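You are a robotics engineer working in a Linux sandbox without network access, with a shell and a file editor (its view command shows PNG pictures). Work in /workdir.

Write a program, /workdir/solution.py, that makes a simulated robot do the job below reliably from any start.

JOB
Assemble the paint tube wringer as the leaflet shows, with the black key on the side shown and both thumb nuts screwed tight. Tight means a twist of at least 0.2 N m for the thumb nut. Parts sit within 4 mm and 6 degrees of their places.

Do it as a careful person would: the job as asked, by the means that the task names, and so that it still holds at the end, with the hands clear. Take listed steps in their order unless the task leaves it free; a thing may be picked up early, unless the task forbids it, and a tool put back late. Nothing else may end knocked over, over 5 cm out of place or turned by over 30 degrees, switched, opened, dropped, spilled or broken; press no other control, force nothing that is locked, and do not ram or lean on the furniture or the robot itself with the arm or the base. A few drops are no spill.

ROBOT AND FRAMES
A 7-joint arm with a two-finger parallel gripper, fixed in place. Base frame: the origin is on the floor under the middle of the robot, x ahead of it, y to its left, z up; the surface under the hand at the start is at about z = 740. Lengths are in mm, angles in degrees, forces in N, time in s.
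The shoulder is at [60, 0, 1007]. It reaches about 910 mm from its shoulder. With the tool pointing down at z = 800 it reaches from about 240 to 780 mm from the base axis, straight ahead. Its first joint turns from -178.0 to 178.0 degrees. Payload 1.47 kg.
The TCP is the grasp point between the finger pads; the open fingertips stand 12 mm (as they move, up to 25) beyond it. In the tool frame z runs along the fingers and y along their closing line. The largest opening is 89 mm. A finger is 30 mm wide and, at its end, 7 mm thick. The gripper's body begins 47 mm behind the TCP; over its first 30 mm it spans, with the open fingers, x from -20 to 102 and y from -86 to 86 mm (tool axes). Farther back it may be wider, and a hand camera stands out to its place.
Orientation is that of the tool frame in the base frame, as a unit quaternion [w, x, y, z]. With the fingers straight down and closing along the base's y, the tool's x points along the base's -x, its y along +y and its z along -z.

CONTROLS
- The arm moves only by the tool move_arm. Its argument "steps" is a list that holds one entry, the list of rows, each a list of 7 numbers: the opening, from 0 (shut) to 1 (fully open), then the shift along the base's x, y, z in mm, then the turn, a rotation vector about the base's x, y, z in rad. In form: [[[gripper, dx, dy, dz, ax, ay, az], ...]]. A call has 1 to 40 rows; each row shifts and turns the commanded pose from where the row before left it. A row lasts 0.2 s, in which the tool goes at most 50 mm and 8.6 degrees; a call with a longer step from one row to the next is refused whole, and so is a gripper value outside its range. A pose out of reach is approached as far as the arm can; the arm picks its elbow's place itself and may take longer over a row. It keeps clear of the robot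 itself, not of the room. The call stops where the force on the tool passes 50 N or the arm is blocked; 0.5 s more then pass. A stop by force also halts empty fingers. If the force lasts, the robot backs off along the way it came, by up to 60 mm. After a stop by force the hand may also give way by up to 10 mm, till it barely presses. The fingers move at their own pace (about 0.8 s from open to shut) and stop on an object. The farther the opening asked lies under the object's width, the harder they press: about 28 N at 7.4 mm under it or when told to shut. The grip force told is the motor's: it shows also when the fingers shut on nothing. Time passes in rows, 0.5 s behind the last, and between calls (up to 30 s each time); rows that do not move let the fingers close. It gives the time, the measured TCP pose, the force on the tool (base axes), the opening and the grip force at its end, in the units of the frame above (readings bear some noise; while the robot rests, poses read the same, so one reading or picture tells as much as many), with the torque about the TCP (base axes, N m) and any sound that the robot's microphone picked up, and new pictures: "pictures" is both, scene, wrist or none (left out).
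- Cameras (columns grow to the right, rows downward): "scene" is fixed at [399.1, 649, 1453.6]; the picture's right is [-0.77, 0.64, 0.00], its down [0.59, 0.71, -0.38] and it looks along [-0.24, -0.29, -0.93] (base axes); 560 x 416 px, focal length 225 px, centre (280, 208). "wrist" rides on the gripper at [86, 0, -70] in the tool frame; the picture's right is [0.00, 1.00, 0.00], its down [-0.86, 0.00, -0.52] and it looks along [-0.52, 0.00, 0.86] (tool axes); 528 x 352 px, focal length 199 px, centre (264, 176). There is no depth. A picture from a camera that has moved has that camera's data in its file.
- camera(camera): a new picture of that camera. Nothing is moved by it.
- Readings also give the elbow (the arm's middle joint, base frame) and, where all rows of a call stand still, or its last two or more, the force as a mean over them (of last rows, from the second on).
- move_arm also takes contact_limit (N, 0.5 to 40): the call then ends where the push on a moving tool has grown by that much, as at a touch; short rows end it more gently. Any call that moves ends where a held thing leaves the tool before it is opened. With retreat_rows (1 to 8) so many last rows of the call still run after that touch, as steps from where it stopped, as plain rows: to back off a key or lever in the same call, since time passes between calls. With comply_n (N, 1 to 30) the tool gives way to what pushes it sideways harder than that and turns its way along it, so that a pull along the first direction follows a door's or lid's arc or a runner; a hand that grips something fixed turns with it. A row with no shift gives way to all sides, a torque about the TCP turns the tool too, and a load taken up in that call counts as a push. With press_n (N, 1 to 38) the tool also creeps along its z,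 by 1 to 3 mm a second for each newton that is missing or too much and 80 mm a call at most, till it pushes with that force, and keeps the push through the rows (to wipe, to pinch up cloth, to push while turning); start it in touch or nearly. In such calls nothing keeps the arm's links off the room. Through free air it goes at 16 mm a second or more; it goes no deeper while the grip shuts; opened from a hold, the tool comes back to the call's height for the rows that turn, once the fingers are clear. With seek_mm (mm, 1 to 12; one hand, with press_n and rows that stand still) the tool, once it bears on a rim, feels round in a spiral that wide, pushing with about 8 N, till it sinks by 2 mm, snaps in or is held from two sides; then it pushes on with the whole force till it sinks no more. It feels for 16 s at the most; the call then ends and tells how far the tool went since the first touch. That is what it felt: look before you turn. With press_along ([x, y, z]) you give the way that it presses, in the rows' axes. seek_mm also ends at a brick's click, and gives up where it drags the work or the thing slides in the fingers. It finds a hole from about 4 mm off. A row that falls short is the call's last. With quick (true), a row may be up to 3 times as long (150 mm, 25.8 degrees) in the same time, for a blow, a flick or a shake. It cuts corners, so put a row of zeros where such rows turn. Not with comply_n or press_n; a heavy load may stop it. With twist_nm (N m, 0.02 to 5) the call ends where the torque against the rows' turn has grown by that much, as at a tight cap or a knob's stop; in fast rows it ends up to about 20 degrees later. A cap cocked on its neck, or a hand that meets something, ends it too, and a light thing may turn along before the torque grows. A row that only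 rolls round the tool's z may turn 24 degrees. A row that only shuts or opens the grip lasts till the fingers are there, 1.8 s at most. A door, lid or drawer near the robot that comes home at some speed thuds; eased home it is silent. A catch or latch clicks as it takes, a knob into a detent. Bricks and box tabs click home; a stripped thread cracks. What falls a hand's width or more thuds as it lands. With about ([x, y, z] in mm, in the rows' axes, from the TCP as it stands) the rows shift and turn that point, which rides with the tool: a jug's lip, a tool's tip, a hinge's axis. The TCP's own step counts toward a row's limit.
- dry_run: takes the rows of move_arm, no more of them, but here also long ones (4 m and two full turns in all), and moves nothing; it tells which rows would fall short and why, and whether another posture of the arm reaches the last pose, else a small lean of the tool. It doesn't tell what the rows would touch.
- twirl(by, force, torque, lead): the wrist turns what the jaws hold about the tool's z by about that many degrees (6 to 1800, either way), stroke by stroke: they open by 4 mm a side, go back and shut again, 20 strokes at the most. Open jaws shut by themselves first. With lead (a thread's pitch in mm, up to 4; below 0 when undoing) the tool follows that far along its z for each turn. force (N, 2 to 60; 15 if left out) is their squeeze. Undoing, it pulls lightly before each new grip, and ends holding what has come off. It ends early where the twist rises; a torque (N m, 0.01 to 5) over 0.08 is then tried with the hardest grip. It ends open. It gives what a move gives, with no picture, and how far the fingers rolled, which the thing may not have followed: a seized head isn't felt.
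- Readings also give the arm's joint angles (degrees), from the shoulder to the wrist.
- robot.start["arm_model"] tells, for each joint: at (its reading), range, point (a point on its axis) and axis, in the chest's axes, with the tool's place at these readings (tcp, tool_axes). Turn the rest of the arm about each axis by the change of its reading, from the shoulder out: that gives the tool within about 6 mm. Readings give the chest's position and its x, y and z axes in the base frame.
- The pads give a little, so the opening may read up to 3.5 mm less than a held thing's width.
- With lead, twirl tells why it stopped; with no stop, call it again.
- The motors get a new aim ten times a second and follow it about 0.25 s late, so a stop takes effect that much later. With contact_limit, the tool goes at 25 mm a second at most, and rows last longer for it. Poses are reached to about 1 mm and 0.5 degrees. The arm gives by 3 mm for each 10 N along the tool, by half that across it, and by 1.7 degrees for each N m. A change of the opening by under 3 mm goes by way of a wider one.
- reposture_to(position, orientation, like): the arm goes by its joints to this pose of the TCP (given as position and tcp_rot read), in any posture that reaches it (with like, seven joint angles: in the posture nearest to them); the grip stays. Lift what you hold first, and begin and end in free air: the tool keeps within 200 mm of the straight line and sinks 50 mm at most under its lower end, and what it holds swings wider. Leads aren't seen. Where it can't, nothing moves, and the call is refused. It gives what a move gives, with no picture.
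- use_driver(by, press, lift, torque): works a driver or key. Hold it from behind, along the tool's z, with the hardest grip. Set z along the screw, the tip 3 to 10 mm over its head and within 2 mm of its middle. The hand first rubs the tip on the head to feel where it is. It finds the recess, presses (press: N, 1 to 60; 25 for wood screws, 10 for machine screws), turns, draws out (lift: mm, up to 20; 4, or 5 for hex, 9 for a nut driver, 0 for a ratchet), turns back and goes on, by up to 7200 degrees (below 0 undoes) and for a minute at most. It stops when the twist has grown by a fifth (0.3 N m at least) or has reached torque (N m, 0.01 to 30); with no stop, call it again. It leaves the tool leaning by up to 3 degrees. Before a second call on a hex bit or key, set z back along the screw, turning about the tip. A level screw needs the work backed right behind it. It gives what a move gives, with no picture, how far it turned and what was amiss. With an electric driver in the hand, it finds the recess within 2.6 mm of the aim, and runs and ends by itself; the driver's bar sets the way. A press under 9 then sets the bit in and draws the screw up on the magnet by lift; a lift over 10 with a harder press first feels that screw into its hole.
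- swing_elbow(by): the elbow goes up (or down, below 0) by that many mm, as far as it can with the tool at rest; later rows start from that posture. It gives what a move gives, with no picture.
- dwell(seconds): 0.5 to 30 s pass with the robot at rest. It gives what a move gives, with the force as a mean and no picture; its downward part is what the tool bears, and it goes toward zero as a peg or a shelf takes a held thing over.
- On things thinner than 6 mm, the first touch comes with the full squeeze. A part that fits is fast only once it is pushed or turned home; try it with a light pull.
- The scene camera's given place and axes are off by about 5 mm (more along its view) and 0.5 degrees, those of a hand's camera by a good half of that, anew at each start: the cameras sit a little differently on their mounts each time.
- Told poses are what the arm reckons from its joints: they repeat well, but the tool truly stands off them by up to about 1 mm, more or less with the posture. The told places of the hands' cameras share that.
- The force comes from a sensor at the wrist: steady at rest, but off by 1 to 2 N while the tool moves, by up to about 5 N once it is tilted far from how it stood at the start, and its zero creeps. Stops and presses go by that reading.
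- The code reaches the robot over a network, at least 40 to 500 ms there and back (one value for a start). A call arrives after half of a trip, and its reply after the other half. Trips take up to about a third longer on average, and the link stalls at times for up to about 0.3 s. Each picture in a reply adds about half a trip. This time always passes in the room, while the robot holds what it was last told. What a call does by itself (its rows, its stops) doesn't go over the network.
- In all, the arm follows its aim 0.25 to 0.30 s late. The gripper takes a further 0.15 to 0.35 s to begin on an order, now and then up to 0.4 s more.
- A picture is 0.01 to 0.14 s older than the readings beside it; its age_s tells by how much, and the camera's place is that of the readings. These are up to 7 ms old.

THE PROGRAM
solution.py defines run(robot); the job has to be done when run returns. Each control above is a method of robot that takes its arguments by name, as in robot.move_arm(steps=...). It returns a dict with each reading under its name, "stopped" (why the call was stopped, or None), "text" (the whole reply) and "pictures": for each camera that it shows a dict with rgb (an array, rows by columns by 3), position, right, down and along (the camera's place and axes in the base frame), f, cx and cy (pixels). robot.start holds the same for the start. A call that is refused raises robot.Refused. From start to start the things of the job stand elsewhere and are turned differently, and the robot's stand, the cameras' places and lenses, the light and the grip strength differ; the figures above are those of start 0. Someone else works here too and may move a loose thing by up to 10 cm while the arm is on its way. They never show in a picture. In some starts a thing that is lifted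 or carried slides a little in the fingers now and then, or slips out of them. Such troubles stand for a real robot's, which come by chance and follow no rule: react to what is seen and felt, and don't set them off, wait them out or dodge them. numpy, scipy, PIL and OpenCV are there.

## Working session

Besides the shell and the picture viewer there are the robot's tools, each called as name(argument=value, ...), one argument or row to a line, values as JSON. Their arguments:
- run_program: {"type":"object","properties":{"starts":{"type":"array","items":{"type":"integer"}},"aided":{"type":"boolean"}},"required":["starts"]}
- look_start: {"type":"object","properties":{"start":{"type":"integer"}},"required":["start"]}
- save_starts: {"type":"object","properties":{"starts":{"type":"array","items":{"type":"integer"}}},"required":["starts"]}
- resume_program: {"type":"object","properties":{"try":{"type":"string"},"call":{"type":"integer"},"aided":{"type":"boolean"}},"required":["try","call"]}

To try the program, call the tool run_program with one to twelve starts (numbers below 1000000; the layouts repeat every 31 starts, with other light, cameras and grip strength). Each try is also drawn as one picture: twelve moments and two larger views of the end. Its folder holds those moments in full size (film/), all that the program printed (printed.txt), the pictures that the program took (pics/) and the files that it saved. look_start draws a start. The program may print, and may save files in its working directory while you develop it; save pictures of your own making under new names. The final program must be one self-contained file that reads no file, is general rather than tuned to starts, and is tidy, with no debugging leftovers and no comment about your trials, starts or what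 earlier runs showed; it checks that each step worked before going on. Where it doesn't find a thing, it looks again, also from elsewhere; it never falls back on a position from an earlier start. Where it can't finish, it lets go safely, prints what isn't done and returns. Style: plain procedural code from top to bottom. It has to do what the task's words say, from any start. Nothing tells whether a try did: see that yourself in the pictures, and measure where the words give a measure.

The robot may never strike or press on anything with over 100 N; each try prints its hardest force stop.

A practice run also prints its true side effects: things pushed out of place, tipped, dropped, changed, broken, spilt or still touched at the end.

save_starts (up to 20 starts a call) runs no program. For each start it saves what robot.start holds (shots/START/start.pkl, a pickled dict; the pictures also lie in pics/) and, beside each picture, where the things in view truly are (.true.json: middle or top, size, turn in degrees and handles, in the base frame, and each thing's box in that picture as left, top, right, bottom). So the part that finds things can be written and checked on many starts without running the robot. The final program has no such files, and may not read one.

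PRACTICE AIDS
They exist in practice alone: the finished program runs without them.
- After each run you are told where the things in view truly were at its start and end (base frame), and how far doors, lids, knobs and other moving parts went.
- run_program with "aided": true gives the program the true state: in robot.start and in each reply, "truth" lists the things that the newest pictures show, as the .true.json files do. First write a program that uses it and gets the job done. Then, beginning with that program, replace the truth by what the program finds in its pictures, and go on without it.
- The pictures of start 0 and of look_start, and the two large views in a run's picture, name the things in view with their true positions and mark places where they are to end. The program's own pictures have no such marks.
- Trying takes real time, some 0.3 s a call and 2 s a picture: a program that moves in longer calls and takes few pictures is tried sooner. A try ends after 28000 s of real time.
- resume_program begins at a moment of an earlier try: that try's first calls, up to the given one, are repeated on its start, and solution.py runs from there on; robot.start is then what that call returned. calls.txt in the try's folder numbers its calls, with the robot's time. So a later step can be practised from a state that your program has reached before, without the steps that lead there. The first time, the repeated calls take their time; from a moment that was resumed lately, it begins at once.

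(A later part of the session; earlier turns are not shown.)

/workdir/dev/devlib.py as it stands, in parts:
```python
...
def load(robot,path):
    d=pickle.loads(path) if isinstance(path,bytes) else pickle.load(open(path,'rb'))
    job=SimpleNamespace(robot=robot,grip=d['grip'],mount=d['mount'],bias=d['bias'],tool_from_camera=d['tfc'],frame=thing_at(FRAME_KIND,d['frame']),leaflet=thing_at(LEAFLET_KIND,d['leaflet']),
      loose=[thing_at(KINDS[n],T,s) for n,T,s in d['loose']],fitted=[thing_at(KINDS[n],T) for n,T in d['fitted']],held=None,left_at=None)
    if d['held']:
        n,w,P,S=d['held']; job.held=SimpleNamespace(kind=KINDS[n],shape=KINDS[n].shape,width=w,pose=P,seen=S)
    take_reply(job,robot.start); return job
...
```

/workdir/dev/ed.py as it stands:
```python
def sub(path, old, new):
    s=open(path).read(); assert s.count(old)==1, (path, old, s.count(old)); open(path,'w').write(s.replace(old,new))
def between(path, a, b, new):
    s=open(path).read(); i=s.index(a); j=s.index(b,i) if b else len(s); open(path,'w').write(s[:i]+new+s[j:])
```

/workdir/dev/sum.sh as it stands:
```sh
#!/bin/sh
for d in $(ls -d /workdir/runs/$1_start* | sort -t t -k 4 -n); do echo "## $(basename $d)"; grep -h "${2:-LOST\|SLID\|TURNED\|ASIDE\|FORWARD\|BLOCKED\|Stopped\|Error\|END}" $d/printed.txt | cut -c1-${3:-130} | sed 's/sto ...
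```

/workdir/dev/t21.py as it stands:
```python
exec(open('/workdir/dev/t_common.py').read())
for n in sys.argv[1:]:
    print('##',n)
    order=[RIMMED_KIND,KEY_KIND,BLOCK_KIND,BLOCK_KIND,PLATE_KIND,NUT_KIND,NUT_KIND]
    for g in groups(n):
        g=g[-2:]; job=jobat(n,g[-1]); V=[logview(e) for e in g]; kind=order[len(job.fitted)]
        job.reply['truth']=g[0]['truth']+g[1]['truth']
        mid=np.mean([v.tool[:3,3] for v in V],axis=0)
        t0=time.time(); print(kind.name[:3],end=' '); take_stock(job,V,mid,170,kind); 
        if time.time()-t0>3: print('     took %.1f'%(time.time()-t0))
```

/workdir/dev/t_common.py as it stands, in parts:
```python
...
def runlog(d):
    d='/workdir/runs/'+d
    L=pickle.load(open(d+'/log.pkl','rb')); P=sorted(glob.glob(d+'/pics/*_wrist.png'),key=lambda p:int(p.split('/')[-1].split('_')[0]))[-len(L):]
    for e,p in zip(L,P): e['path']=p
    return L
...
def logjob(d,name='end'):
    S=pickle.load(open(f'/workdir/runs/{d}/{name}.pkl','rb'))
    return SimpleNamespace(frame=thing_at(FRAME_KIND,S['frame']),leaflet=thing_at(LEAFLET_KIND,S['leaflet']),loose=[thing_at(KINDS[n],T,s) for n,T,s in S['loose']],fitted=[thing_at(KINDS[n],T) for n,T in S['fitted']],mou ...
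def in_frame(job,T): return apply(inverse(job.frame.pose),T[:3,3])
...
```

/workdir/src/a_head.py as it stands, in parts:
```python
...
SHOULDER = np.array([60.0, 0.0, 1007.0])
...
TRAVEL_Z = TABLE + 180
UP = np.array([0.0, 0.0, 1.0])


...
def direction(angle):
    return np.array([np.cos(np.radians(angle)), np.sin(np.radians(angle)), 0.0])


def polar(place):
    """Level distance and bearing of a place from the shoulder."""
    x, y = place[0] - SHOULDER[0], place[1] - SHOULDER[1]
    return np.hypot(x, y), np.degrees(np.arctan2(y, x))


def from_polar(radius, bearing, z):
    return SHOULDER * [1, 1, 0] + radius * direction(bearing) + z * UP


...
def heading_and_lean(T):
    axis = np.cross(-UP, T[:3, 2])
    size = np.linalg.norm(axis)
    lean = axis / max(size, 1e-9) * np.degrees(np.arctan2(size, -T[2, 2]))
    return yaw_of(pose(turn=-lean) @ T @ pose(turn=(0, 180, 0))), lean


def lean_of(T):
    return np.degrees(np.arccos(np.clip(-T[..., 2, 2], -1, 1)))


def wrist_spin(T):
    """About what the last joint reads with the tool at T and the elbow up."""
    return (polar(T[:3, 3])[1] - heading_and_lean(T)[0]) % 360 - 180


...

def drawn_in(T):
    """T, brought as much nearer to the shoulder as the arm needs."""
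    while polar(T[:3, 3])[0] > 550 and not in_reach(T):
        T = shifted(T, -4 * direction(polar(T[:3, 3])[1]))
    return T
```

run_program(
  starts=[16,17,18,19,20,21,22,23,24,25,26,9],
  aided=true,
)

```text
start 16: the program ran to its end; ended at 752 s after 310 calls; force stops 0; side effects: none; picture: runs/022_start16/film.png
truly, at the start (base frame, mm): rimmed roller middle [87.0, 646.0, 767.0], turned -65.0 degrees; key roller middle [162.0, 666.0, 767.0], turned -65.0 degrees; bearing block middle [558.0, 347.0, 756.0], turned -130.0 degrees; bearing block middle [396.0, 372.0, 756.0], turned -69.0 degrees; bridge plate middle [481.0, 566.0, 752.0], turned 131.0 degrees; thumb nut middle [252.0, 304.0, 747.0], turned 150.0 degrees; thumb nut middle [496.0, 401.0, 747.0], turned 104.0 degrees
truly, at the end (base frame, mm): rimmed roller middle [334.0, 512.0, 775.0], turned -45.0 degrees; key roller middle [343.0, 503.0, 801.0], turned -45.0 degrees; bearing block middle [299.0, 547.0, 822.0], turned -45.0 degrees; bridge plate middle [334.0, 512.0, 852.0], turned 135.0 degrees; thumb nut middle [311.0, 559.0, 853.0], turned 147.0 degrees; thumb nut middle [358.0, 464.0, 853.0], turned 98.0 degrees; roller cradle middle [122.0, 662.0, 754.0], turned -65.0 degrees; leaflet middle [621.0, 680.0, 873.0], turned -46.0 degrees; lake canvas middle [15.0, 816.0, 751.0], turned 45.0 degrees; mountain canvas middle [73.0, 874.0, 751.0], turned -135.0 degrees; cloud canvas middle [-43.0, 758.0, 751.0], turned -45.0 degrees
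                                                                                                                                                                                                                                                                                                                                                                                                                                                                                                                                                                                                                                                                                                                                                                                                                                                                                                                                                                                                                                                                                                                                                                                                                                                                                                                                                                                                                                                                                                                                                                                                                                                                                                                                                                                                                                                                                                                                                                                                                                                                                                                                                                                                                                                                                                                                                                                                                                                                                                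                                                              
END fitted 7 t 752.1 real 916 cpu 85

start 17: the program ran to its end; ended at 820 s after 344 calls; force stops 0; side effects: none; picture: runs/022_start17/film.png
truly, at the start (base frame, mm): rimmed roller middle [175.0, 634.0, 767.0], turned -50.0 degrees; key roller middle [242.0, 672.0, 767.0], turned -50.0 degrees; bearing block middle [446.0, 405.0, 756.0], turned 58.0 degrees; bearing block middle [465.0, 240.0, 756.0], turned -60.0 degrees; bridge plate middle [579.0, 412.0, 752.0], turned 71.0 degrees; thumb nut middle [376.0, 372.0, 747.0], turned -110.0 degrees; thumb nut middle [292.0, 300.0, 747.0], turned 33.0 degrees
truly, at the end (base frame, mm): rimmed roller middle [299.0, 476.0, 775.0], turned -45.0 degrees; key roller middle [307.0, 467.0, 801.0], turned -45.0 degrees; bridge plate middle [298.0, 476.0, 852.0], turned 135.0 degrees; thumb nut middle [322.0, 429.0, 853.0], turned -119.0 degrees; thumb nut middle [276.0, 523.0, 853.0], turned 25.0 degrees; roller cradle middle [204.0, 658.0, 754.0], turned -50.0 degrees; leaflet middle [457.0, 742.0, 873.0], turned -51.0 degrees; lake canvas middle [-20.0, 781.0, 751.0], turned 45.0 degrees; mountain canvas middle [38.0, 839.0, 751.0], turned -135.0 degrees; cloud canvas middle [-78.0, 723.0, 751.0], turned -45.0 degrees
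                                                                                                                                                                                                                                                                                                                                                                                                                                                                                                                                                                                                                                                                                                                                                                                                                                                                                                                                                                                                                                                                                                                                                                                                                                                                                                                                                                                                                                                                                                                                                                                                                                                                                                                                                                                                                                                                                                                                                                                                                                                                                                                                                                                                                                                                                                                                                                                                                                                                                                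                                                              
END fitted 7 t 819.3 real 950 cpu 88

start 18: the program ran to its end; ended at 369 s after 151 calls; force stops 0; side effects: none; picture: runs/022_start18/film.png
truly, at the start (base frame, mm): rimmed roller middle [236.0, 596.0, 767.0], turned -75.0 degrees; key roller middle [313.0, 604.0, 767.0], turned -75.0 degrees; bearing block middle [467.0, 463.0, 756.0], turned 132.0 degrees; bearing block middle [610.0, 233.0, 756.0], turned 3.0 degrees; bridge plate middle [441.0, 137.0, 752.0], turned -17.0 degrees; thumb nut middle [576.0, 326.0, 747.0], turned 101.0 degrees; thumb nut middle [493.0, 406.0, 747.0], turned -74.0 degrees; roller cradle middle [273.0, 606.0, 754.0], turned -75.0 degrees; cloud canvas middle [-7.0, 652.0, 751.0], turned -45.0 degrees; lake canvas middle [51.0, 710.0, 751.0], turned 45.0 degrees; mountain canvas middle [109.0, 768.0, 751.0], turned -135.0 degrees; field canvas middle [-65.0, 710.0, 751.0], turned -135.0 degrees; barn canvas middle [-7.0, 768.0, 751.0], turned -45.0 degrees
truly, at the end (base frame, mm): rimmed roller middle [369.0, 405.0, 775.0], turned -45.0 degrees; key roller middle [379.0, 396.0, 801.0], turned -45.0 degrees; bearing block middle [138.0, 431.0, 751.0], turned -178.0 degrees; bearing block middle [610.0, 233.0, 756.0], turned 3.0 degrees; bridge plate middle [441.0, 137.0, 752.0], turned -17.0 degrees; thumb nut middle [576.0, 326.0, 747.0], turned 101.0 degrees; thumb nut middle [493.0, 406.0, 747.0], turned -74.0 degrees; roller cradle middle [272.0, 606.0, 754.0], turned -75.0 degrees; cloud canvas middle [-7.0, 652.0, 751.0], turned -45.0 degrees; lake canvas middle [51.0, 710.0, 751.0], turned 45.0 degrees; field canvas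 middle [-65.0, 710.0, 751.0], turned -135.0 degrees; mountain canvas middle [109.0, 768.0, 751.0], turned -135.0 degrees
                                                                                                                                                                                                                                                                                                                                                                                                                                                                                                                                                                                                                                                                                                                                                                                                                                                                                                                                                                                                                                                                                                                                                                                                                                                                                                                                                                                                                                                                                                                                                                                                                                                                                                                                                                                                                                                                                                                                                                                                                                                                                                                                                                                                                                                                                                                                                                      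                                                                                                                                                                                        
END fitted 2 t 369.1 real 621 cpu 89

start 19: the program ran to its end; ended at 847 s after 366 calls; force stops 0; side effects: none; picture: runs/022_start19/film.png
truly, at the start (base frame, mm): rimmed roller middle [469.0, 568.0, 767.0], turned -88.0 degrees; key roller middle [546.0, 558.0, 767.0], turned -88.0 degrees; bearing block middle [563.0, 202.0, 756.0], turned -109.0 degrees; bearing block middle [690.0, 466.0, 756.0], turned 40.0 degrees; bridge plate middle [643.0, 150.0, 752.0], turned 95.0 degrees; thumb nut middle [414.0, 150.0, 747.0], turned 70.0 degrees; thumb nut middle [635.0, 352.0, 747.0], turned 176.0 degrees
truly, at the end (base frame, mm): rimmed roller middle [548.0, 326.0, 775.0], turned -90.0 degrees; key roller middle [548.0, 311.0, 801.0], turned -90.0 degrees; bearing block middle [548.0, 275.0, 822.0], turned -90.0 degrees; bridge plate middle [548.0, 326.0, 852.0], turned 90.0 degrees; thumb nut middle [565.0, 375.0, 853.0], turned 49.0 degrees; thumb nut middle [531.0, 275.0, 853.0], turned 147.0 degrees; roller cradle middle [507.0, 570.0, 754.0], turned -88.0 degrees; leaflet middle [857.0, 329.0, 873.0], turned -90.0 degrees; lake canvas middle [538.0, 766.0, 751.0], turned 0.0 degrees; mountain canvas middle [620.0, 766.0, 751.0], turned 180.0 degrees; cloud canvas middle [456.0, 766.0, 751.0], turned -90.0 degrees
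                                                                                                                                                                                                                                                                                                                                                                                                                                                                                                                                                                                                                                                                                                                                                                                                                                                                                                                                                                                                                                                                                                                                                                                                                                                                                                                                                                                                                                                                                                                                                                                                                                                                                                                                                                                                                                                                                                                                                                                                                                                                                                                                                                                                                                                                                                                                                                                                                                                                                                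                                                             
END fitted 7 t 847.3 real 1015 cpu 78

start 20: the program ran to its end; ended at 751 s after 302 calls; force stops 0; side effects: none; picture: runs/022_start20/film.png
truly, at the start (base frame, mm): rimmed roller middle [102.0, 637.0, 767.0], turned -11.0 degrees; key roller middle [129.0, 709.0, 767.0], turned -11.0 degrees; bearing block middle [356.0, 350.0, 756.0], turned -160.0 degrees; bearing block middle [349.0, 407.0, 756.0], turned -154.0 degrees; bridge plate middle [593.0, 483.0, 752.0], turned 176.0 degrees; thumb nut middle [405.0, 562.0, 747.0], turned -66.0 degrees; thumb nut middle [91.0, 495.0, 747.0], turned 86.0 degrees
truly, at the end (base frame, mm): rimmed roller middle [299.0, 547.0, 775.0], turned -45.0 degrees; key roller middle [309.0, 538.0, 801.0], turned -45.0 degrees; bridge plate middle [298.0, 547.0, 852.0], turned 135.0 degrees; thumb nut middle [322.0, 499.0, 853.0], turned -90.0 degrees; thumb nut middle [276.0, 594.0, 853.0], turned 48.0 degrees; roller cradle middle [109.0, 674.0, 754.0], turned -11.0 degrees; leaflet middle [460.0, 807.0, 873.0], turned -36.0 degrees; lake canvas middle [-20.0, 851.0, 751.0], turned 45.0 degrees; mountain canvas middle [38.0, 909.0, 751.0], turned -135.0 degrees; cloud canvas middle [-78.0, 793.0, 751.0], turned -45.0 degrees
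                                                                                                                                                                                                                                                                                                                                                                                                                                                                                                                                                                                                                                                                                                                                                                                                                                                                                                                                                                                                                                                                                                                                                                                                                                                                                                                                                                                                                                                                                                                                                                                                                                                                                                                                                                                                                                                                                                                                                                                                                                                                                                                                                                                                                                                                                                                                                                                                                                                                                                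                                                            
END fitted 7 t 750.5 real 1014 cpu 115

start 21: the program ran to its end; ended at 818 s after 368 calls; force stops 0; side effects: none; picture: runs/022_start21/film.png
truly, at the start (base frame, mm): rimmed roller middle [257.0, 646.0, 767.0], turned -30.0 degrees; key roller middle [306.0, 705.0, 767.0], turned -30.0 degrees; bearing block middle [264.0, 416.0, 756.0], turned -167.0 degrees; bearing block middle [443.0, 553.0, 756.0], turned 81.0 degrees; bridge plate middle [503.0, 341.0, 752.0], turned 13.0 degrees; thumb nut middle [280.0, 342.0, 747.0], turned -174.0 degrees; thumb nut middle [534.0, 536.0, 747.0], turned -129.0 degrees
truly, at the end (base frame, mm): rimmed roller middle [369.0, 477.0, 775.0], turned -45.0 degrees; key roller middle [379.0, 467.0, 801.0], turned -45.0 degrees; bearing block middle [334.0, 511.0, 822.0], turned 135.0 degrees; bridge plate middle [369.0, 476.0, 852.0], turned -45.0 degrees; thumb nut middle [393.0, 429.0, 853.0], turned 158.0 degrees; thumb nut middle [346.0, 523.0, 853.0], turned -137.0 degrees; roller cradle middle [275.0, 678.0, 754.0], turned -30.0 degrees; leaflet middle [555.0, 745.0, 873.0], turned -48.0 degrees; lake canvas middle [51.0, 781.0, 751.0], turned 45.0 degrees; mountain canvas middle [109.0, 839.0, 751.0], turned -135.0 degrees; cloud canvas middle [-7.0, 723.0, 751.0], turned -45.0 degrees
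                                                                                                                                                                                                                                                                                                                                                                                                                                                                                                                                                                                                                                                                                                                                                                                                                                                                                                                                                                                                                                                                                                                                                                                                                                                                                                                                                                                                                                                                                                                                                                                                                                                                                                                                                                                                                                                                                                                                                                                                                                                                                                                                                                                                                                                                                                                                                                                                                                                                                                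                                                             
END fitted 7 t 817.5 real 1060 cpu 89

start 22: the program ran to its end; ended at 914 s after 405 calls; force stops 0; side effects: none; picture: runs/022_start22/film.png
truly, at the start (base frame, mm): rimmed roller middle [189.0, 658.0, 767.0], turned -65.0 degrees; key roller middle [264.0, 679.0, 767.0], turned -65.0 degrees; bearing block middle [213.0, 452.0, 756.0], turned -80.0 degrees; bearing block middle [505.0, 451.0, 756.0], turned 88.0 degrees; bridge plate middle [424.0, 574.0, 752.0], turned 77.0 degrees; thumb nut middle [362.0, 378.0, 747.0], turned 27.0 degrees; thumb nut middle [500.0, 355.0, 747.0], turned 175.0 degrees
truly, at the end (base frame, mm): rimmed roller middle [334.0, 512.0, 775.0], turned -45.0 degrees; key roller middle [343.0, 503.0, 801.0], turned -45.0 degrees; bearing block middle [299.0, 547.0, 822.0], turned 136.0 degrees; bridge plate middle [333.0, 512.0, 852.0], turned 135.0 degrees; thumb nut middle [358.0, 464.0, 853.0], turned 4.0 degrees; thumb nut middle [311.0, 559.0, 853.0], turned 146.0 degrees; roller cradle middle [224.0, 674.0, 754.0], turned -65.0 degrees; leaflet middle [542.0, 737.0, 873.0], turned -50.0 degrees; lake canvas middle [15.0, 816.0, 751.0], turned 45.0 degrees; mountain canvas middle [73.0, 874.0, 751.0], turned -135.0 degrees; cloud canvas middle [-43.0, 758.0, 751.0], turned -45.0 degrees
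                                                                                                                                                                                                                                                                                                                                                                                                                                                                                                                                                                                                                                                                                                                                                                                                                                                                                                                                                                                                                                                                                                                                                                                                                                                                                                                                                                                                                                                                                                                                                                                                                                                                                                                                                                                                                                                                                                                                                                                                                                                                                                                                                                                                                                                                                                                                                                                                                                                                                                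                                                             
END fitted 7 t 913.5 real 1105 cpu 96

start 23: the program ran to its end; ended at 797 s after 300 calls; force stops 0; side effects: none; picture: runs/022_start23/film.png
truly, at the start (base frame, mm): rimmed roller middle [593.0, 314.0, 767.0], turned -120.0 degrees; key roller middle [653.0, 264.0, 767.0], turned -120.0 degrees; bearing block middle [674.0, 24.0, 756.0], turned 148.0 degrees; bearing block middle [485.0, -67.0, 756.0], turned 59.0 degrees; bridge plate middle [717.0, -83.0, 752.0], turned 59.0 degrees; thumb nut middle [619.0, -158.0, 747.0], turned 63.0 degrees; thumb nut middle [384.0, -151.0, 747.0], turned 41.0 degrees
truly, at the end (base frame, mm): rimmed roller middle [598.0, 75.0, 775.0], turned -90.0 degrees; key roller middle [599.0, 62.0, 801.0], turned -90.0 degrees; bearing block middle [598.0, 25.0, 822.0], turned 91.0 degrees; bridge plate middle [597.0, 76.0, 852.0], turned 90.0 degrees; thumb nut middle [581.0, 25.0, 853.0], turned 67.0 degrees; thumb nut middle [615.0, 125.0, 853.0], turned 66.0 degrees; roller cradle middle [626.0, 295.0, 754.0], turned -120.0 degrees; leaflet middle [934.0, 49.0, 873.0], turned -90.0 degrees; lake canvas middle [588.0, 516.0, 751.0], turned 0.0 degrees; mountain canvas middle [670.0, 516.0, 751.0], turned 180.0 degrees; cloud canvas middle [506.0, 516.0, 751.0], turned -90.0 degrees
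                                                                                                                                                                                                                                                                                                                                                                                                                                                                                                                                                                                                                                                                                                                                                                                                                                                                                                                                                                                                                                                                                                                                                                                                                                                                                                                                                                                                                                                                                                                                                                                                                                                                                                                                                                                                                                                                                                                                                                                                                                                                                                                                                                                                                                                                                                                                                                                                                                                                                                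                                                            
END fitted 7 t 796.3 real 1087 cpu 112

start 24: the program ran to its end; ended at 815 s after 335 calls; force stops 0; side effects: none; picture: runs/022_start24/film.png
truly, at the start (base frame, mm): rimmed roller middle [120.0, 475.0, 767.0], turned -15.0 degrees; key roller middle [152.0, 545.0, 767.0], turned -15.0 degrees; bearing block middle [442.0, 60.0, 756.0], turned 158.0 degrees; bearing block middle [456.0, 170.0, 756.0], turned -105.0 degrees; bridge plate middle [343.0, 221.0, 752.0], turned -148.0 degrees; thumb nut middle [227.0, 371.0, 747.0], turned 105.0 degrees; thumb nut middle [550.0, 386.0, 747.0], turned -38.0 degrees; roller cradle middle [130.0, 512.0, 754.0], turned -15.0 degrees; cloud canvas middle [-7.0, 652.0, 751.0], turned -45.0 degrees
truly, at the end (base frame, mm): rimmed roller middle [370.0, 405.0, 775.0], turned -45.0 degrees; key roller middle [379.0, 397.0, 801.0], turned -45.0 degrees; bearing block middle [405.0, 370.0, 822.0], turned -46.0 degrees; bridge plate middle [369.0, 406.0, 852.0], turned -45.0 degrees; thumb nut middle [393.0, 358.0, 853.0], turned 63.0 degrees; thumb nut middle [346.0, 453.0, 853.0], turned -46.0 degrees; roller cradle middle [130.0, 511.0, 754.0], turned -15.0 degrees; leaflet middle [551.0, 665.0, 873.0], turned -48.0 degrees; lake canvas middle [51.0, 710.0, 751.0], turned 45.0 degrees; mountain canvas middle [109.0, 768.0, 751.0], turned -135.0 degrees; cloud canvas middle [-7.0, 652.0, 751.0], turned -45.0 degrees
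                                                                                                                                                                                                                                                                                                                                                                                                                                                                                                                                                                                                                                                                                                                                                                                                                                                                                                                                                                                                                                                                                                                                                                                                                                                                                                                                                                                                                                                                                                                                                                                                                                                                                                                                                                                                                                                                                                                                                                                                                                                                                                                                                                                                                                                                                                                                                                                                                                                                                                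                                                             
END fitted 7 t 814.5 real 1036 cpu 99

start 25: the program ran to its end; ended at 811 s after 324 calls; force stops 0; side effects: none; picture: runs/022_start25/film.png
truly, at the start (base frame, mm): rimmed roller middle [30.0, 611.0, 767.0], turned -21.0 degrees; key roller middle [70.0, 677.0, 767.0], turned -21.0 degrees; bearing block middle [285.0, 350.0, 756.0], turned 95.0 degrees; bearing block middle [377.0, 275.0, 756.0], turned 141.0 degrees; bridge plate middle [416.0, 340.0, 752.0], turned 144.0 degrees; thumb nut middle [362.0, 546.0, 747.0], turned -177.0 degrees; thumb nut middle [139.0, 420.0, 747.0], turned 86.0 degrees; blank canvas middle [737.0, 137.0, 793.0], turned -45.0 degrees
truly, at the end (base frame, mm): rimmed roller middle [263.0, 511.0, 775.0], turned -45.0 degrees; key roller middle [272.0, 502.0, 801.0], turned -45.0 degrees; bridge plate middle [262.0, 512.0, 852.0], turned 135.0 degrees; thumb nut middle [287.0, 464.0, 853.0], turned 157.0 degrees; thumb nut middle [240.0, 559.0, 853.0], turned -127.0 degrees; leaflet middle [385.0, 766.0, 873.0], turned -55.0 degrees; roller cradle middle [44.0, 646.0, 754.0], turned -21.0 degrees; lake canvas middle [-55.0, 816.0, 751.0], turned 45.0 degrees; mountain canvas middle [2.0, 874.0, 751.0], turned -135.0 degrees; cloud canvas middle [-113.0, 758.0, 751.0], turned -45.0 degrees
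                                                                                                                                                                                                                                                                                                                                                                                                                                                                                                                                                                                                                                                                                                                                                                                                                                                                                                                                                                                                                                                                                                                                                                                                                                                                                                                                                                                                                                                                                                                                                                                                                                                                                                                                                                                                                                                                                                                                                                                                                                                                                                                                                                                                                                                                                                                                                                                                                                                                                                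                                                            
END fitted 7 t 811.3 real 1023 cpu 109

start 26: the program ran to its end; ended at 703 s after 320 calls; force stops 0; side effects: none; picture: runs/022_start26/film.png
truly, at the start (base frame, mm): rimmed roller middle [106.0, 699.0, 767.0], turned -69.0 degrees; key roller middle [182.0, 715.0, 767.0], turned -69.0 degrees; bearing block middle [192.0, 369.0, 756.0], turned 49.0 degrees; bearing block middle [361.0, 652.0, 756.0], turned 11.0 degrees; bridge plate middle [430.0, 437.0, 752.0], turned -161.0 degrees; thumb nut middle [270.0, 426.0, 747.0], turned 161.0 degrees; thumb nut middle [376.0, 510.0, 747.0], turned 125.0 degrees
truly, at the end (base frame, mm): rimmed roller middle [264.0, 582.0, 775.0], turned -45.0 degrees; key roller middle [273.0, 573.0, 801.0], turned -45.0 degrees; bridge plate middle [264.0, 582.0, 852.0], turned 135.0 degrees; thumb nut middle [240.0, 629.0, 853.0], turned 153.0 degrees; thumb nut middle [287.0, 535.0, 853.0], turned 113.0 degrees; roller cradle middle [142.0, 713.0, 754.0], turned -69.0 degrees; leaflet middle [512.0, 777.0, 873.0], turned -40.0 degrees; lake canvas middle [-56.0, 887.0, 751.0], turned 45.0 degrees; mountain canvas middle [2.0, 945.0, 751.0], turned -135.0 degrees; cloud canvas middle [-113.0, 829.0, 751.0], turned -45.0 degrees
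                                                                                                                                                                                                                                                                                                                                                                                                                                                                                                                                                                                                                                                                                                                                                                                                                                                                                                                                                                                                                                                                                                                                                                                                                                                                                                                                                                                                                                                                                                                                                                                                                                                                                                                                                                                                                                                                                                                                                                                                                                                                                                                                                                                                                                                                                                                                                                                                                                                                                                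                                                              
END fitted 7 t 703.2 real 852 cpu 78

start 9: the program ran to its end; ended at 892 s after 378 calls; force stops 0; side effects: none; picture: runs/022_start9/film.png
truly, at the start (base frame, mm): rimmed roller middle [220.0, 565.0, 767.0], turned -16.0 degrees; key roller middle [253.0, 635.0, 767.0], turned -16.0 degrees; bearing block middle [337.0, 405.0, 756.0], turned 109.0 degrees; bearing block middle [547.0, 639.0, 756.0], turned 5.0 degrees; bridge plate middle [516.0, 241.0, 752.0], turned -44.0 degrees; thumb nut middle [502.0, 605.0, 747.0], turned -121.0 degrees; thumb nut middle [471.0, 362.0, 747.0], turned -51.0 degrees; roller cradle middle [230.0, 602.0, 754.0], turned -16.0 degrees
truly, at the end (base frame, mm): rimmed roller middle [440.0, 547.0, 775.0], turned -45.0 degrees; key roller middle [449.0, 538.0, 801.0], turned -45.0 degrees; bridge plate middle [439.0, 547.0, 852.0], turned -45.0 degrees; thumb nut middle [464.0, 499.0, 853.0], turned -128.0 degrees; thumb nut middle [417.0, 594.0, 853.0], turned -55.0 degrees; roller cradle middle [230.0, 602.0, 754.0], turned -16.0 degrees; leaflet middle [610.0, 801.0, 873.0], turned -54.0 degrees; lake canvas middle [122.0, 851.0, 751.0], turned 45.0 degrees; mountain canvas middle [180.0, 909.0, 751.0], turned -135.0 degrees; cloud canvas middle [64.0, 793.0, 751.0], turned -45.0 degrees
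                                                                                                                                                                                                                                                                                                                                                                                                                                                                                                                                                                                                                                                                                                                                                                                                                                                                                                                                                                                                                                                                                                                                                                                                                                                                                                                                                                                                                                                                                                                                                                                                                                                                                                                                                                                                                                                                                                                                                                                                                                                                                                                                                                                                                                                                                                                                                                                                                                                                                                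                                                            
END fitted 7 t 891.9 real 1381 cpu 176
```

```bash
cd /workdir && sh dev/sum.sh 022 && sed -n '/saved s2/,$p' runs/022_start18/printed.txt | cut -c1-190 | head -50
```

```text
## 022_start16
END fitted 7 t 752.1 real 916 cpu 85
## 022_start17
   LOST 0.0 None [284.25 -49.16  40.08] 340.4
END fitted 7 t 819.3 real 950 cpu 88
## 022_start18
   SLID TRUE [13.4  0.6  0.3] {'tilt': 2}
   LOST 0.0 left [ 45.32  30.07 181.8 ] 268.3
   ASIDE 9.03 0.01 0.0 0 [-180. -140.   11.]
   LOST 0.0 left [-179.79 -141.36   99.41] 305.3
Stopped: row 1 steps farther than a row can; nothing moved. Not fitted: bearing block, bearing block, bridge plate, thumb nut, thu
END fitted 2 t 369.1 real 621 cpu 89
## 022_start19
   ASIDE 4.54 15.0 15.0 0 [220.  -20.   16.5]
END fitted 7 t 847.3 real 1015 cpu 78
## 022_start20
END fitted 7 t 750.5 real 1014 cpu 115
## 022_start21
END fitted 7 t 817.5 real 1060 cpu 89
## 022_start22
   LOST 0.3 None [ -44.31 -128.87   86.76] 241.3
   ASIDE 14.0 60.0 30.0 0 [-160.  -160.    16.5]
   LOST 0.0 left [-161.54 -160.17   87.74] 338.6
   LOST 0.0 left [-26.38  19.96 180.76] 733.3
END fitted 7 t 913.5 real 1105 cpu 96
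## 022_start23
END fitted 7 t 796.3 real 1087 cpu 112
## 022_start24
END fitted 7 t 814.5 real 1036 cpu 99
## 022_start25
   LOST 0.0 None [247.7  -87.56  39.15] 310.0
   SLID TRUE [1.5 0.1 0.2] {'tilt': 0}
   SLID TRUE [0.1 0.1 0.5] {'tilt': 0}
   LOST 12.0 None [ -23.37 -152.59   74.86] 643.4
END fitted 7 t 811.3 real 1023 cpu 109
## 022_start26
END fitted 7 t 703.2 real 852 cpu 78
## 022_start9
   FORWARD thumb nut [ 2.37 84.63  7.06]
   ASIDE 2.72 7.5 7.5 0 [180.  -0.   7.]
   SLID TRUE [ 1.  -0.8 -1.4] {'tilt': 0}
   SLID TRUE [ 2.2 -0.3 -4.5] {'tilt': 0}
END fitted 7 t 891.9 real 1381 cpu 176
saved s2 229.4
   == bearing block 229.4
   stock bea 0.85 (28 109 16 t0); thu 0.82 (87 87 7 t0);
   grasp 0.01 0.01 0.0 0
   pre None 0.9 [-0.04  0.07  0.03 -0.    0.    1.66]
   multi 0.96 [-0.02 -0.02 -0.07 -0.   -0.01 -0.24] TRUE [ 0.6 -0.2 -0.4] {'yaw': 132.0, 'tilt': 0}
   shut 20.7 0.8 [-0.18  0.02  0.82  0.37 -0.15  0.27] TRUE [ 0.3  0.7 -0.6] {'tilt': 0}
   in hand 20.7 -0.17 [-0.68  0.01  0.57 -0.01  1.86  0.01] TRUE [ 1.   0.5 -0.4] {'tilt': 0}
   LOST 0.0 stopped in row 8: the held thing left the tool; the commande [ 45.32  30.07 181.8 ] 268.3
   == bearing block 271.3
   stock bea 0.84 (22 103 11 t90); thu 0.83 (203 90 7 t0); thu 0.80 (87 87 7 t0);
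   ASIDE 9.03 0.01 0.0 0 [-180. -140.   11.]
   pre None 0.81 [-0.11 -0.55 -0.01  0.    0.   -0.17]
   multi 0.88 [ 0.22  0.34  0.27  0.03  0.   -0.15] TRUE [ 0.  -0.7 -0.1] {'yaw': 139.0, 'tilt': 90}
   shut 20.7 0.74 [-0.55 -0.04  0.29 -0.03  0.06  0.32] TRUE [0.7 0.4 0.1] {'tilt': 90}
   in hand 20.7 0.02 [-0.68 -0.18  0.76  0.02 -0.29  0.01] TRUE [0.8 0.7 0.1] {'tilt': 90}
   LOST 0.0 stopped in row 19: the held thing left the tool; the command [-179.79 -141.36   99.41] 305.3
   == bearing block 308.0
   stock bea 0.85 (-182 -145 11 t90); cra 0.29 (-184 -310 -0 t0);
   grasp 14.04 60.0 30.0 0
   pre None 0.84 [ 0.1  -0.83 -0.01 -0.    0.01 -0.49]
   multi 0.91 [-0.05  0.51 -0.74 -0.02  0.02  0.25] TRUE [-0.  -0.1  1. ] {'yaw': -180.0, 'tilt': 90}
   shut 20.7 0.82 [-0.03 -0.   -0.45 -1.65 -0.25  0.68] TRUE [ 1.  -0.1 -0.1] {'tilt': 90}
   in hand 20.7 -0.04 [-0.46  0.01  0.48 -0.08  0.05  0.01] TRUE [1.  0.5 0.6] {'tilt': 90}
   in hand 20.7 0.1 [-0.35  0.02  0.48  0.07 -0.14 -0.05] TRUE [-0.4  0.3 -0.2] {'tilt': 166}
   frame 0.79 [ 0.1  -0.25 -0.42 -0.01  0.01 -0.08]
Stopped: row 1 steps farther than a row can; nothing moved. Not fitted: bearing block, bearing block, bridge plate, thumb nut, thumb nut.
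   in hand 20.7 -0.13 [-0.39  0.05  0.45 -0.05 -0.2  -0.01] TRUE [ 1.1  0.6 -0.1] {'tilt': 90}
   set down stopped in row 5: the force on the tool changed by as much a [-0.55 -0.22 -0.11  0.14  0.12 -0.05]
saved end 369.1
                                                                                                                                                                                              
END fitted 2 t 369.1 real 621 cpu 89
```

```bash
cd /workdir && tail -22 runs/022_start18/calls.txt | cut -c1-220; python3 - <<'E'
exec(open('/workdir/dev/t_common.py').read())
L=runlog('022_start18'); job=logjob('022_start18')
for e in L[-5:]: print(e['tag'],e['t'],in_frame(job,e['tool']),heading_and_lean(e['tool']),wrist_spin(e['tool']),e['joints'])
E
```

```text
129 325.0 s move_arm
130 325.9 s move_arm
131 336.4 s move_arm
132 337.2 s move_arm
133 338.5 s move_arm
134 339.4 s move_arm
135 340.3 s move_arm
136 341.1 s move_arm
137 343.6 s move_arm
138 344.9 s move_arm
139 345.8 s move_arm
140 347.8 s move_arm
141 348.7 s move_arm
142 353.7 s move_arm
143 354.6 s move_arm
144 355.6 s move_arm
145 361.0 s move_arm
146 361.9 s move_arm
147 363.9 s move_arm
148 365.2 s move_arm
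149 366.8 s move_arm
150 369.1 s move_arm
pick 337.2 [-136.2  -189.62   56.46] (np.float64(-89.52338396658958), array([59.94,  0.32, -0.  ])) -12.576096273020823 [94.4, 47.9, -28.6, 165.8, -23.7, -94.8, 8.9]
pick 345.8 [-169.78 -156.84   28.24] (np.float64(-89.7524893549435), array([60.22,  0.56, -0.  ])) -10.937228891381665 [93.5, 51.4, -23.6, 156.3, -19.3, -89.1, 11.0]
pick 348.7 [-147.92 -178.17   57.69] (np.float64(-89.78854155626597), array([60.03,  0.54, -0.  ])) -11.783061563724061 [94.3, 45.7, -27.9, 164.0, -23.5, -90.9, 9.7]
insert 354.6 [ 12.35  -1.64 180.33] (np.float64(-128.458757917921), array([-8.68, 19.06,  0.  ])) -0.21369241403752426 [175.2, -62.4, -93.7, 86.6, -44.7, 99.9, 30.3]
set_down 361.9 [-169.86 -157.12   43.19] (np.float64(-88.12039975996397), array([60.32,  2.43, -0.  ])) -12.539391761967465 [141.2, -96.7, -120.9, 154.0, -165.2, 34.0, 53.5]
```

```bash
cd /workdir && cat > dev/t24.py <<'E'
exec(open('/workdir/dev/t_common.py').read())
d=pickle.load(open('shots/0/start.pkl','rb')); print([j['range'] for j in d['arm_model']['joints']] if 'joints' in d['arm_model'] else d['arm_model'])
def bend(T):
    fl=T[:3,3]-246.5*T[:3,2]-SHOULDER; out=direction(np.degrees(np.arctan2(fl[1],fl[0]))); z=T[:3,2]
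    e=np.arctan2(z[2],z@out); w=np.array([fl@out,fl[2]])+76*np.array([np.sin(e),-np.cos(e)]); D=np.hypot(*w)
    a=np.arccos(np.clip((351.2**2+D*D-297.7**2)/(2*351.2*D),-1,1))
    return D,np.degrees(np.arctan2(w[1],w[0])-a-e)-12.75,np.degrees(np.arcsin(z@np.cross(UP,out)))
J=[]
for dd in sorted(glob.glob('runs/02[02]_start*')):
    n=dd[5:]
    try: L=runlog(n)
    except: continue
    last=None
    for e in L:
        J.append(e['joints'])
        if lean_of(e['tool'])>27 and (last is None or e['t']-last>14): 
            print(n[1:],e['tag'][:6],'r%.0f lean%.0f'%(polar(e['tool'][:3,3])[0],lean_of(e['tool'])),np.round(bend(e['tool'])),'spin%.0f'%wrist_spin(e['tool']),np.round(e['joints'])); last=e['t']
J=np.array(J); print(np.percentile(J,[0.2,1,50,99,99.8],axis=0))
E
python3 dev/t24.py | cut -c1-200
```

```text
{'at': [50.23, 4.28, 0.79, 86.55, -0.2, 89.01, -129.06], 'range': [[-175.0, 175.0], [-116.0, 118.0], [-175.0, 175.0], [-3.0, 181.0], [-175.0, 175.0], [-95.0, 178.0], [-175.0, 175.0]], 'point': [[60.0,
20_start7 pick r364 lean60 [252.  13. -59.] spin60 [ 61.  13.  28. 151. -84.  66. 160.]
20_start7 set_do r425 lean30 [430.  58.  22.] spin60 [ 60.  23. -10. 119.  30.  63.  30.]
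20_start8 pick r337 lean60 [183. -58. -54.] spin33 [  72.   -1.   18.  169. -116.   54.  168.]
20_start8 insert r641 lean30 [556.  58.  30.] spin104 [ 73.  40. -34.  81.  55.  74.  69.]
20_start9 pick r770 lean30 [615.  40.  23.] spin-45 [ 43.  59.   4.  59.  28.  45. -67.]
20_start9 insert r660 lean30 [479.  17.  -9.] spin15 [ 86.  29. -27. 108.  10.  17.  12.]
22_start18 pick r376 lean60 [201. -86.  24.] spin-13 [ 94.  48. -29. 166. -24. -95.   9.]
22_start18 set_do r422 lean60 [244. -80.  22.] spin-13 [ 141.  -97. -121.  154. -165.   34.   54.]
22_start22 pick r410 lean60 [248. -50.  51.] spin-36 [  54.    9.   -7.  155.  116.   53. -162.]
22_start22 set_do r529 lean30 [567.  80. -13.] spin-34 [ 73.  49.  28.  80. -32.  86. -12.]
22_start9 pick r776 lean30 [622.  43.  23.] spin-45 [ 42.  61.   8.  56.  22.  46. -64.]
22_start9 insert r647 lean30 [462.  14.  -4.] spin7 [ 70.  25. -19. 112.  11.  15.   0.]
22_start9 insert r648 lean30 [463.  14.  -4.] spin6 [ 69.  25. -18. 112.  10.  15.   0.]
[[   4.27  -70.19 -122.38   33.4  -104.92   13.56 -159.46]
 [  14.56  -35.65 -103.69   40.32  -42.63   26.99 -152.9 ]
 [  60.6    27.15   -7.7    95.15    2.     62.1    -1.2 ]
 [ 121.94   68.94   40.22  149.97   51.42   84.9   153.48]
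 [ 157.5    73.22   55.78  162.54   68.63   97.19  161.53]]
```

```bash
cd /workdir && cat > dev/t25.py <<'E'
exec(open('/workdir/dev/t_common.py').read())
for dd in sorted(glob.glob('runs/02[02]_start*')):
    n=dd[5:]
    try: L=runlog(n)
    except: continue
    odd=[i for i,e in enumerate(L) if abs(e['joints'][2])>70]
    if odd:
        print(n,len(odd),'of',len(L),odd[0],odd[-1])
        for i in range(odd[0]-2,odd[0]+2):
            e=L[i]; print('   ',e['tag'][:9],'r%.0f b%.0f z%.0f lean%.0f'%(*polar(e['tool'][:3,3]),e['tool'][2,3],lean_of(e['tool'])),'spin%.0f'%wrist_spin(e['tool']),np.round(e['joints']))
E
python3 dev/t25.py | cut -c1-200 | head -60
```

```text
020_start13 37 of 53 2 52
    find_fram r489 b100 z979 lean0 spin-90 [152.   6. -54. 111.   5.  66. -93.]
    find_fram r490 b72 z980 lean0 spin-90 [135.   8. -66. 111.   8.  66. -96.]
    find_fram r490 b44 z980 lean0 spin-90 [ 116.   12.  -77.  111.   13.   67. -100.]
    find_fram r490 b16 z980 lean0 spin-90 [  90.   17.  -81.  110.   18.   68. -103.]
020_start14 1 of 75 53 53
    sits r618 b56 z920 lean0 spin-50 [ 79.  35. -32.  81.  19.  69. -61.]
    sits r618 b56 z920 lean0 spin50 [ 90.  41. -49.  81.  31.  72.  32.]
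    inspect r507 b27 z920 lean0 spin71 [ 92.  27. -74. 112.  29.  63.  51.]
    inspect r506 b24 z920 lean0 spin-71 [ 69.  14. -48. 113.  12.  58. -80.]
022_start18 2 of 49 47 48
    pick r422 b79 z768 lean60 spin-11 [ 94.  51. -24. 156. -19. -89.  11.]
    pick r392 b78 z798 lean60 spin-12 [ 94.  46. -28. 164. -24. -91.  10.]
    insert r507 b51 z920 lean21 spin-0 [175. -62. -94.  87. -45. 100.  30.]
    set_down r422 b79 z783 lean60 spin-13 [ 141.  -97. -121.  154. -165.   34.   54.]
022_start23 9 of 81 72 80
    look_roun r381 b-32 z919 lean0 spin58 [ 35. -30. -62. 138. -30.  61.  82.]
    look_roun r330 b-18 z920 lean0 spin-123 [ 62. -70. -63. 143. -57.  89. -75.]
    pick r357 b-25 z823 lean0 spin35 [ 51. -26. -78. 149. -38.  44.  63.]
    pick r357 b-25 z768 lean0 spin35 [  74.  -21. -105.  150.  -41.   32.   65.]
```

```bash
cd /workdir && python3 - <<'E'
exec(open('dev/ed.py').read())
p='src/a_head.py'
between(p,'def wrist_spin(','def drawn_in(','''def dot(a, b):
    return np.sum(a * b, axis=-1, keepdims=True)


def unit(vectors):
    return vectors / np.maximum(np.sqrt(dot(vectors, vectors)), 1e-9)


def wrist_spin(T):
    """What the last joint would read with the tool at T, if it did not lean. Takes arrays of poses too."""
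    x, _, z, place = np.moveaxis(T[..., :3, :], -1, 0)
    back, out = x + x[..., 2:] / (1 - z[..., 2:]) * (z - UP), (place - SHOULDER) * LEVEL
    return np.degrees(np.arctan2(np.cross(back, out)[..., 2], dot(back, out)[..., 0]))


def in_reach(T):
    """Whether the arm, elbow up, gets to T without being stretched, folded up or at a stop of its wrist."""
    x, y, z, place = np.moveaxis(T[..., :3, :], -1, 0)
    flange = place - FLANGE * z - SHOULDER
    forearm = unit(flange * LEVEL)
    for _ in range(5):
        offset = unit(forearm - dot(forearm, z) * z)
        wrist = flange - WRIST_OFFSET * offset
        stretch, out = np.sqrt(dot(wrist, wrist)), unit(wrist * LEVEL)
        corner = np.arccos(np.clip((FOREARM ** 2 + stretch ** 2 - UPPER_ARM ** 2) / (2 * FOREARM * stretch), -1, 1))
        slope = np.arcsin(wrist[..., 2:] / stretch) - corner - FOREARM_KINK
        forearm = np.cos(slope) * out + np.sin(slope) * UP
    twist = np.degrees(np.arccos(np.clip(dot(unit(np.cross(forearm, z)), np.cross(UP, out)), -1, 1)))[..., 0]
    bend = np.degrees(np.arccos(np.clip(dot(forearm, z), -1, 1)))[..., 0]
    spin = wrist_spin(T)
    last = spin + (np.degrees(np.arctan2(-dot(offset, y), dot(offset, x)))[..., 0] - spin + 180) % 360 - 180
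    if GUESS is not None: GUESS[:] = stretch[0], twist, bend, last  # DEV
    return ((200 < stretch[..., 0]) & (stretch[..., 0] < 644) & (twist < 100) & (bend > 8)
            & (np.abs(spin) < 165) & (np.abs(last) < 160))


''')
sub(p,'''UP = np.array([0.0, 0.0, 1.0])
''','''UP, LEVEL = np.array([0.0, 0.0, 1.0]), np.array([1.0, 1.0, 0.0])
UPPER_ARM, FOREARM, FOREARM_KINK, WRIST_OFFSET, FLANGE = 297.7, 351.2, np.radians(12.75), 76.0, 246.5
GUESS = None  # DEV
''')
sub(p,'SHOULDER * [1, 1, 0]','SHOULDER * LEVEL')
E
cat > dev/t26.py <<'E'
exec(open('/workdir/dev/t_common.py').read())
GUESS=[0,0,0,0]; k=0
for dd in sorted(glob.glob('runs/02[02]_start*')):
    n=dd[5:]
    try: L=runlog(n)
    except: continue
    last=None
    for e in L:
        T=e['tool']; ok=in_reach(T); k+=1
        assert abs((polar(T[:3,3])[1]-heading_and_lean(T)[0])%360-180-wrist_spin(T))<.01
        if (lean_of(T)>20 or not ok or k%300==0) and (last is None or e['t']-last>14): 
            print(n[1:],e['tag'][:6],ok,'r%.0f lean%.0f'%(polar(T[:3,3])[0],lean_of(T)),np.round(GUESS),'spin%.0f'%wrist_spin(T),np.round(e['joints'])); last=e['t']
E
python3 dev/t26.py | cut -c1-200 | head -50
```

```text
20_start14 pick True r759 lean24 [601.  17.  39. -34.] spin-47 [ 86.  54. -17.  68.   3.  38. -44.]
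20_start14 insert True r611 lean24 [452.   9.  24. -88.] spin-80 [ 64.  18.  -9. 115.  14.  24. -92.]
20_start14 sits True r610 lean0 [557.   0.  66. -50.] spin-50 [ 80.  35. -38.  84.  23.  69. -63.]
20_start15 pick False r644 lean0 [572.   0.  58. 161.] spin161 [ 73.  50. -41.  78.  34.  64. 144.]
20_start7 pick False r664 lean22 [649.  17.  97.  50.] spin57 [48. 75. 14. 22.  4. 97. 53.]
20_start7 set_do True r405 lean23 [402.  19.  54.  30.] spin51 [ 24.  18.  20. 127.  12.  53.  35.]
20_start7 pick True r364 lean60 [289.  81.  61. 159.] spin60 [ 61.  13.  28. 151. -84.  66. 160.]
20_start7 set_do True r425 lean30 [434.  26.  61.  33.] spin60 [ 60.  23. -10. 119.  30.  63.  30.]
20_start7 sits True r613 lean0 [560.   0.  66.  50.] spin50 [59. 30.  9. 84. -5. 66. 53.]
20_start8 pick True r761 lean23 [596.   0.  34.   0.] spin1 [61. 53. -0. 70.  1. 35.  0.]
20_start8 insert True r585 lean23 [430.   6.  24.  12.] spin7 [ 57.  13.  -5. 120.  -3.  24.  10.]
20_start8 pick False r337 lean60 [197. 116.  54. 167.] spin33 [  72.   -1.   18.  169. -116.   54.  168.]
20_start8 insert True r641 lean30 [561.  34.  63.  78.] spin104 [ 73.  40. -34.  81.  55.  74.  69.]
20_start9 pick True r770 lean30 [617.  32.  46. -69.] spin-45 [ 43.  59.   4.  59.  28.  45. -67.]
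20_start9 insert True r660 lean30 [482.  23.  19.  35.] spin15 [ 86.  29. -27. 108.  10.  17.  12.]
22_start17 sits True r503 lean0 [456.   0.  57.  50.] spin50 [ 40.   9.  19. 114.  -4.  57.  53.]
22_start18 pick False r376 lean60 [ 206.  156.   48. -174.] spin-13 [ 94.  48. -29. 166. -24. -95.   9.]
22_start18 insert True r507 lean21 [542.   8.  85.  -6.] spin-0 [175. -62. -94.  87. -45. 100.  30.]
22_start21 pick True r407 lean0 [337.   0.  37. -47.] spin-47 [ 50.   2.   8. 141.  -1.  37. -47.]
22_start22 pick False r719 lean0 [648.   0.  81. -42.] spin-41 [ 73.  70.   4.  28.  -4.  82. -41.]
22_start22 pick False r410 lean60 [ 269.  115.   52. -163.] spin-36 [  54.    9.   -7.  155.  116.   53. -162.]
22_start22 set_do True r529 lean30 [568.  14.  81. -23.] spin-34 [ 73.  49.  28.  80. -32.  86. -12.]
22_start25 calibr True r518 lean0 [470.   0.  58. -69.] spin-69 [ 60.  12.   7. 111.  -2.  58. -68.]
22_start26 pick False r732 lean8 [644.   7.  74. 154.] spin150 [ 95.  70. -38.  36.  29.  77. 144.]
22_start26 pick False r718 lean0 [646.   0.  79. -36.] spin-36 [ 70.  68. -14.  33.  14.  80. -39.]
22_start9 pick True r776 lean30 [623.  31.  48. -67.] spin-45 [ 42.  61.   8.  56.  22.  46. -64.]
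22_start9 insert True r647 lean30 [463.  12.  15.  17.] spin7 [ 70.  25. -19. 112.  11.  15.   0.]
22_start9 insert True r648 lean30 [464.  12.  15.  16.] spin6 [ 69.  25. -18. 112.  10.  15.   0.]
```

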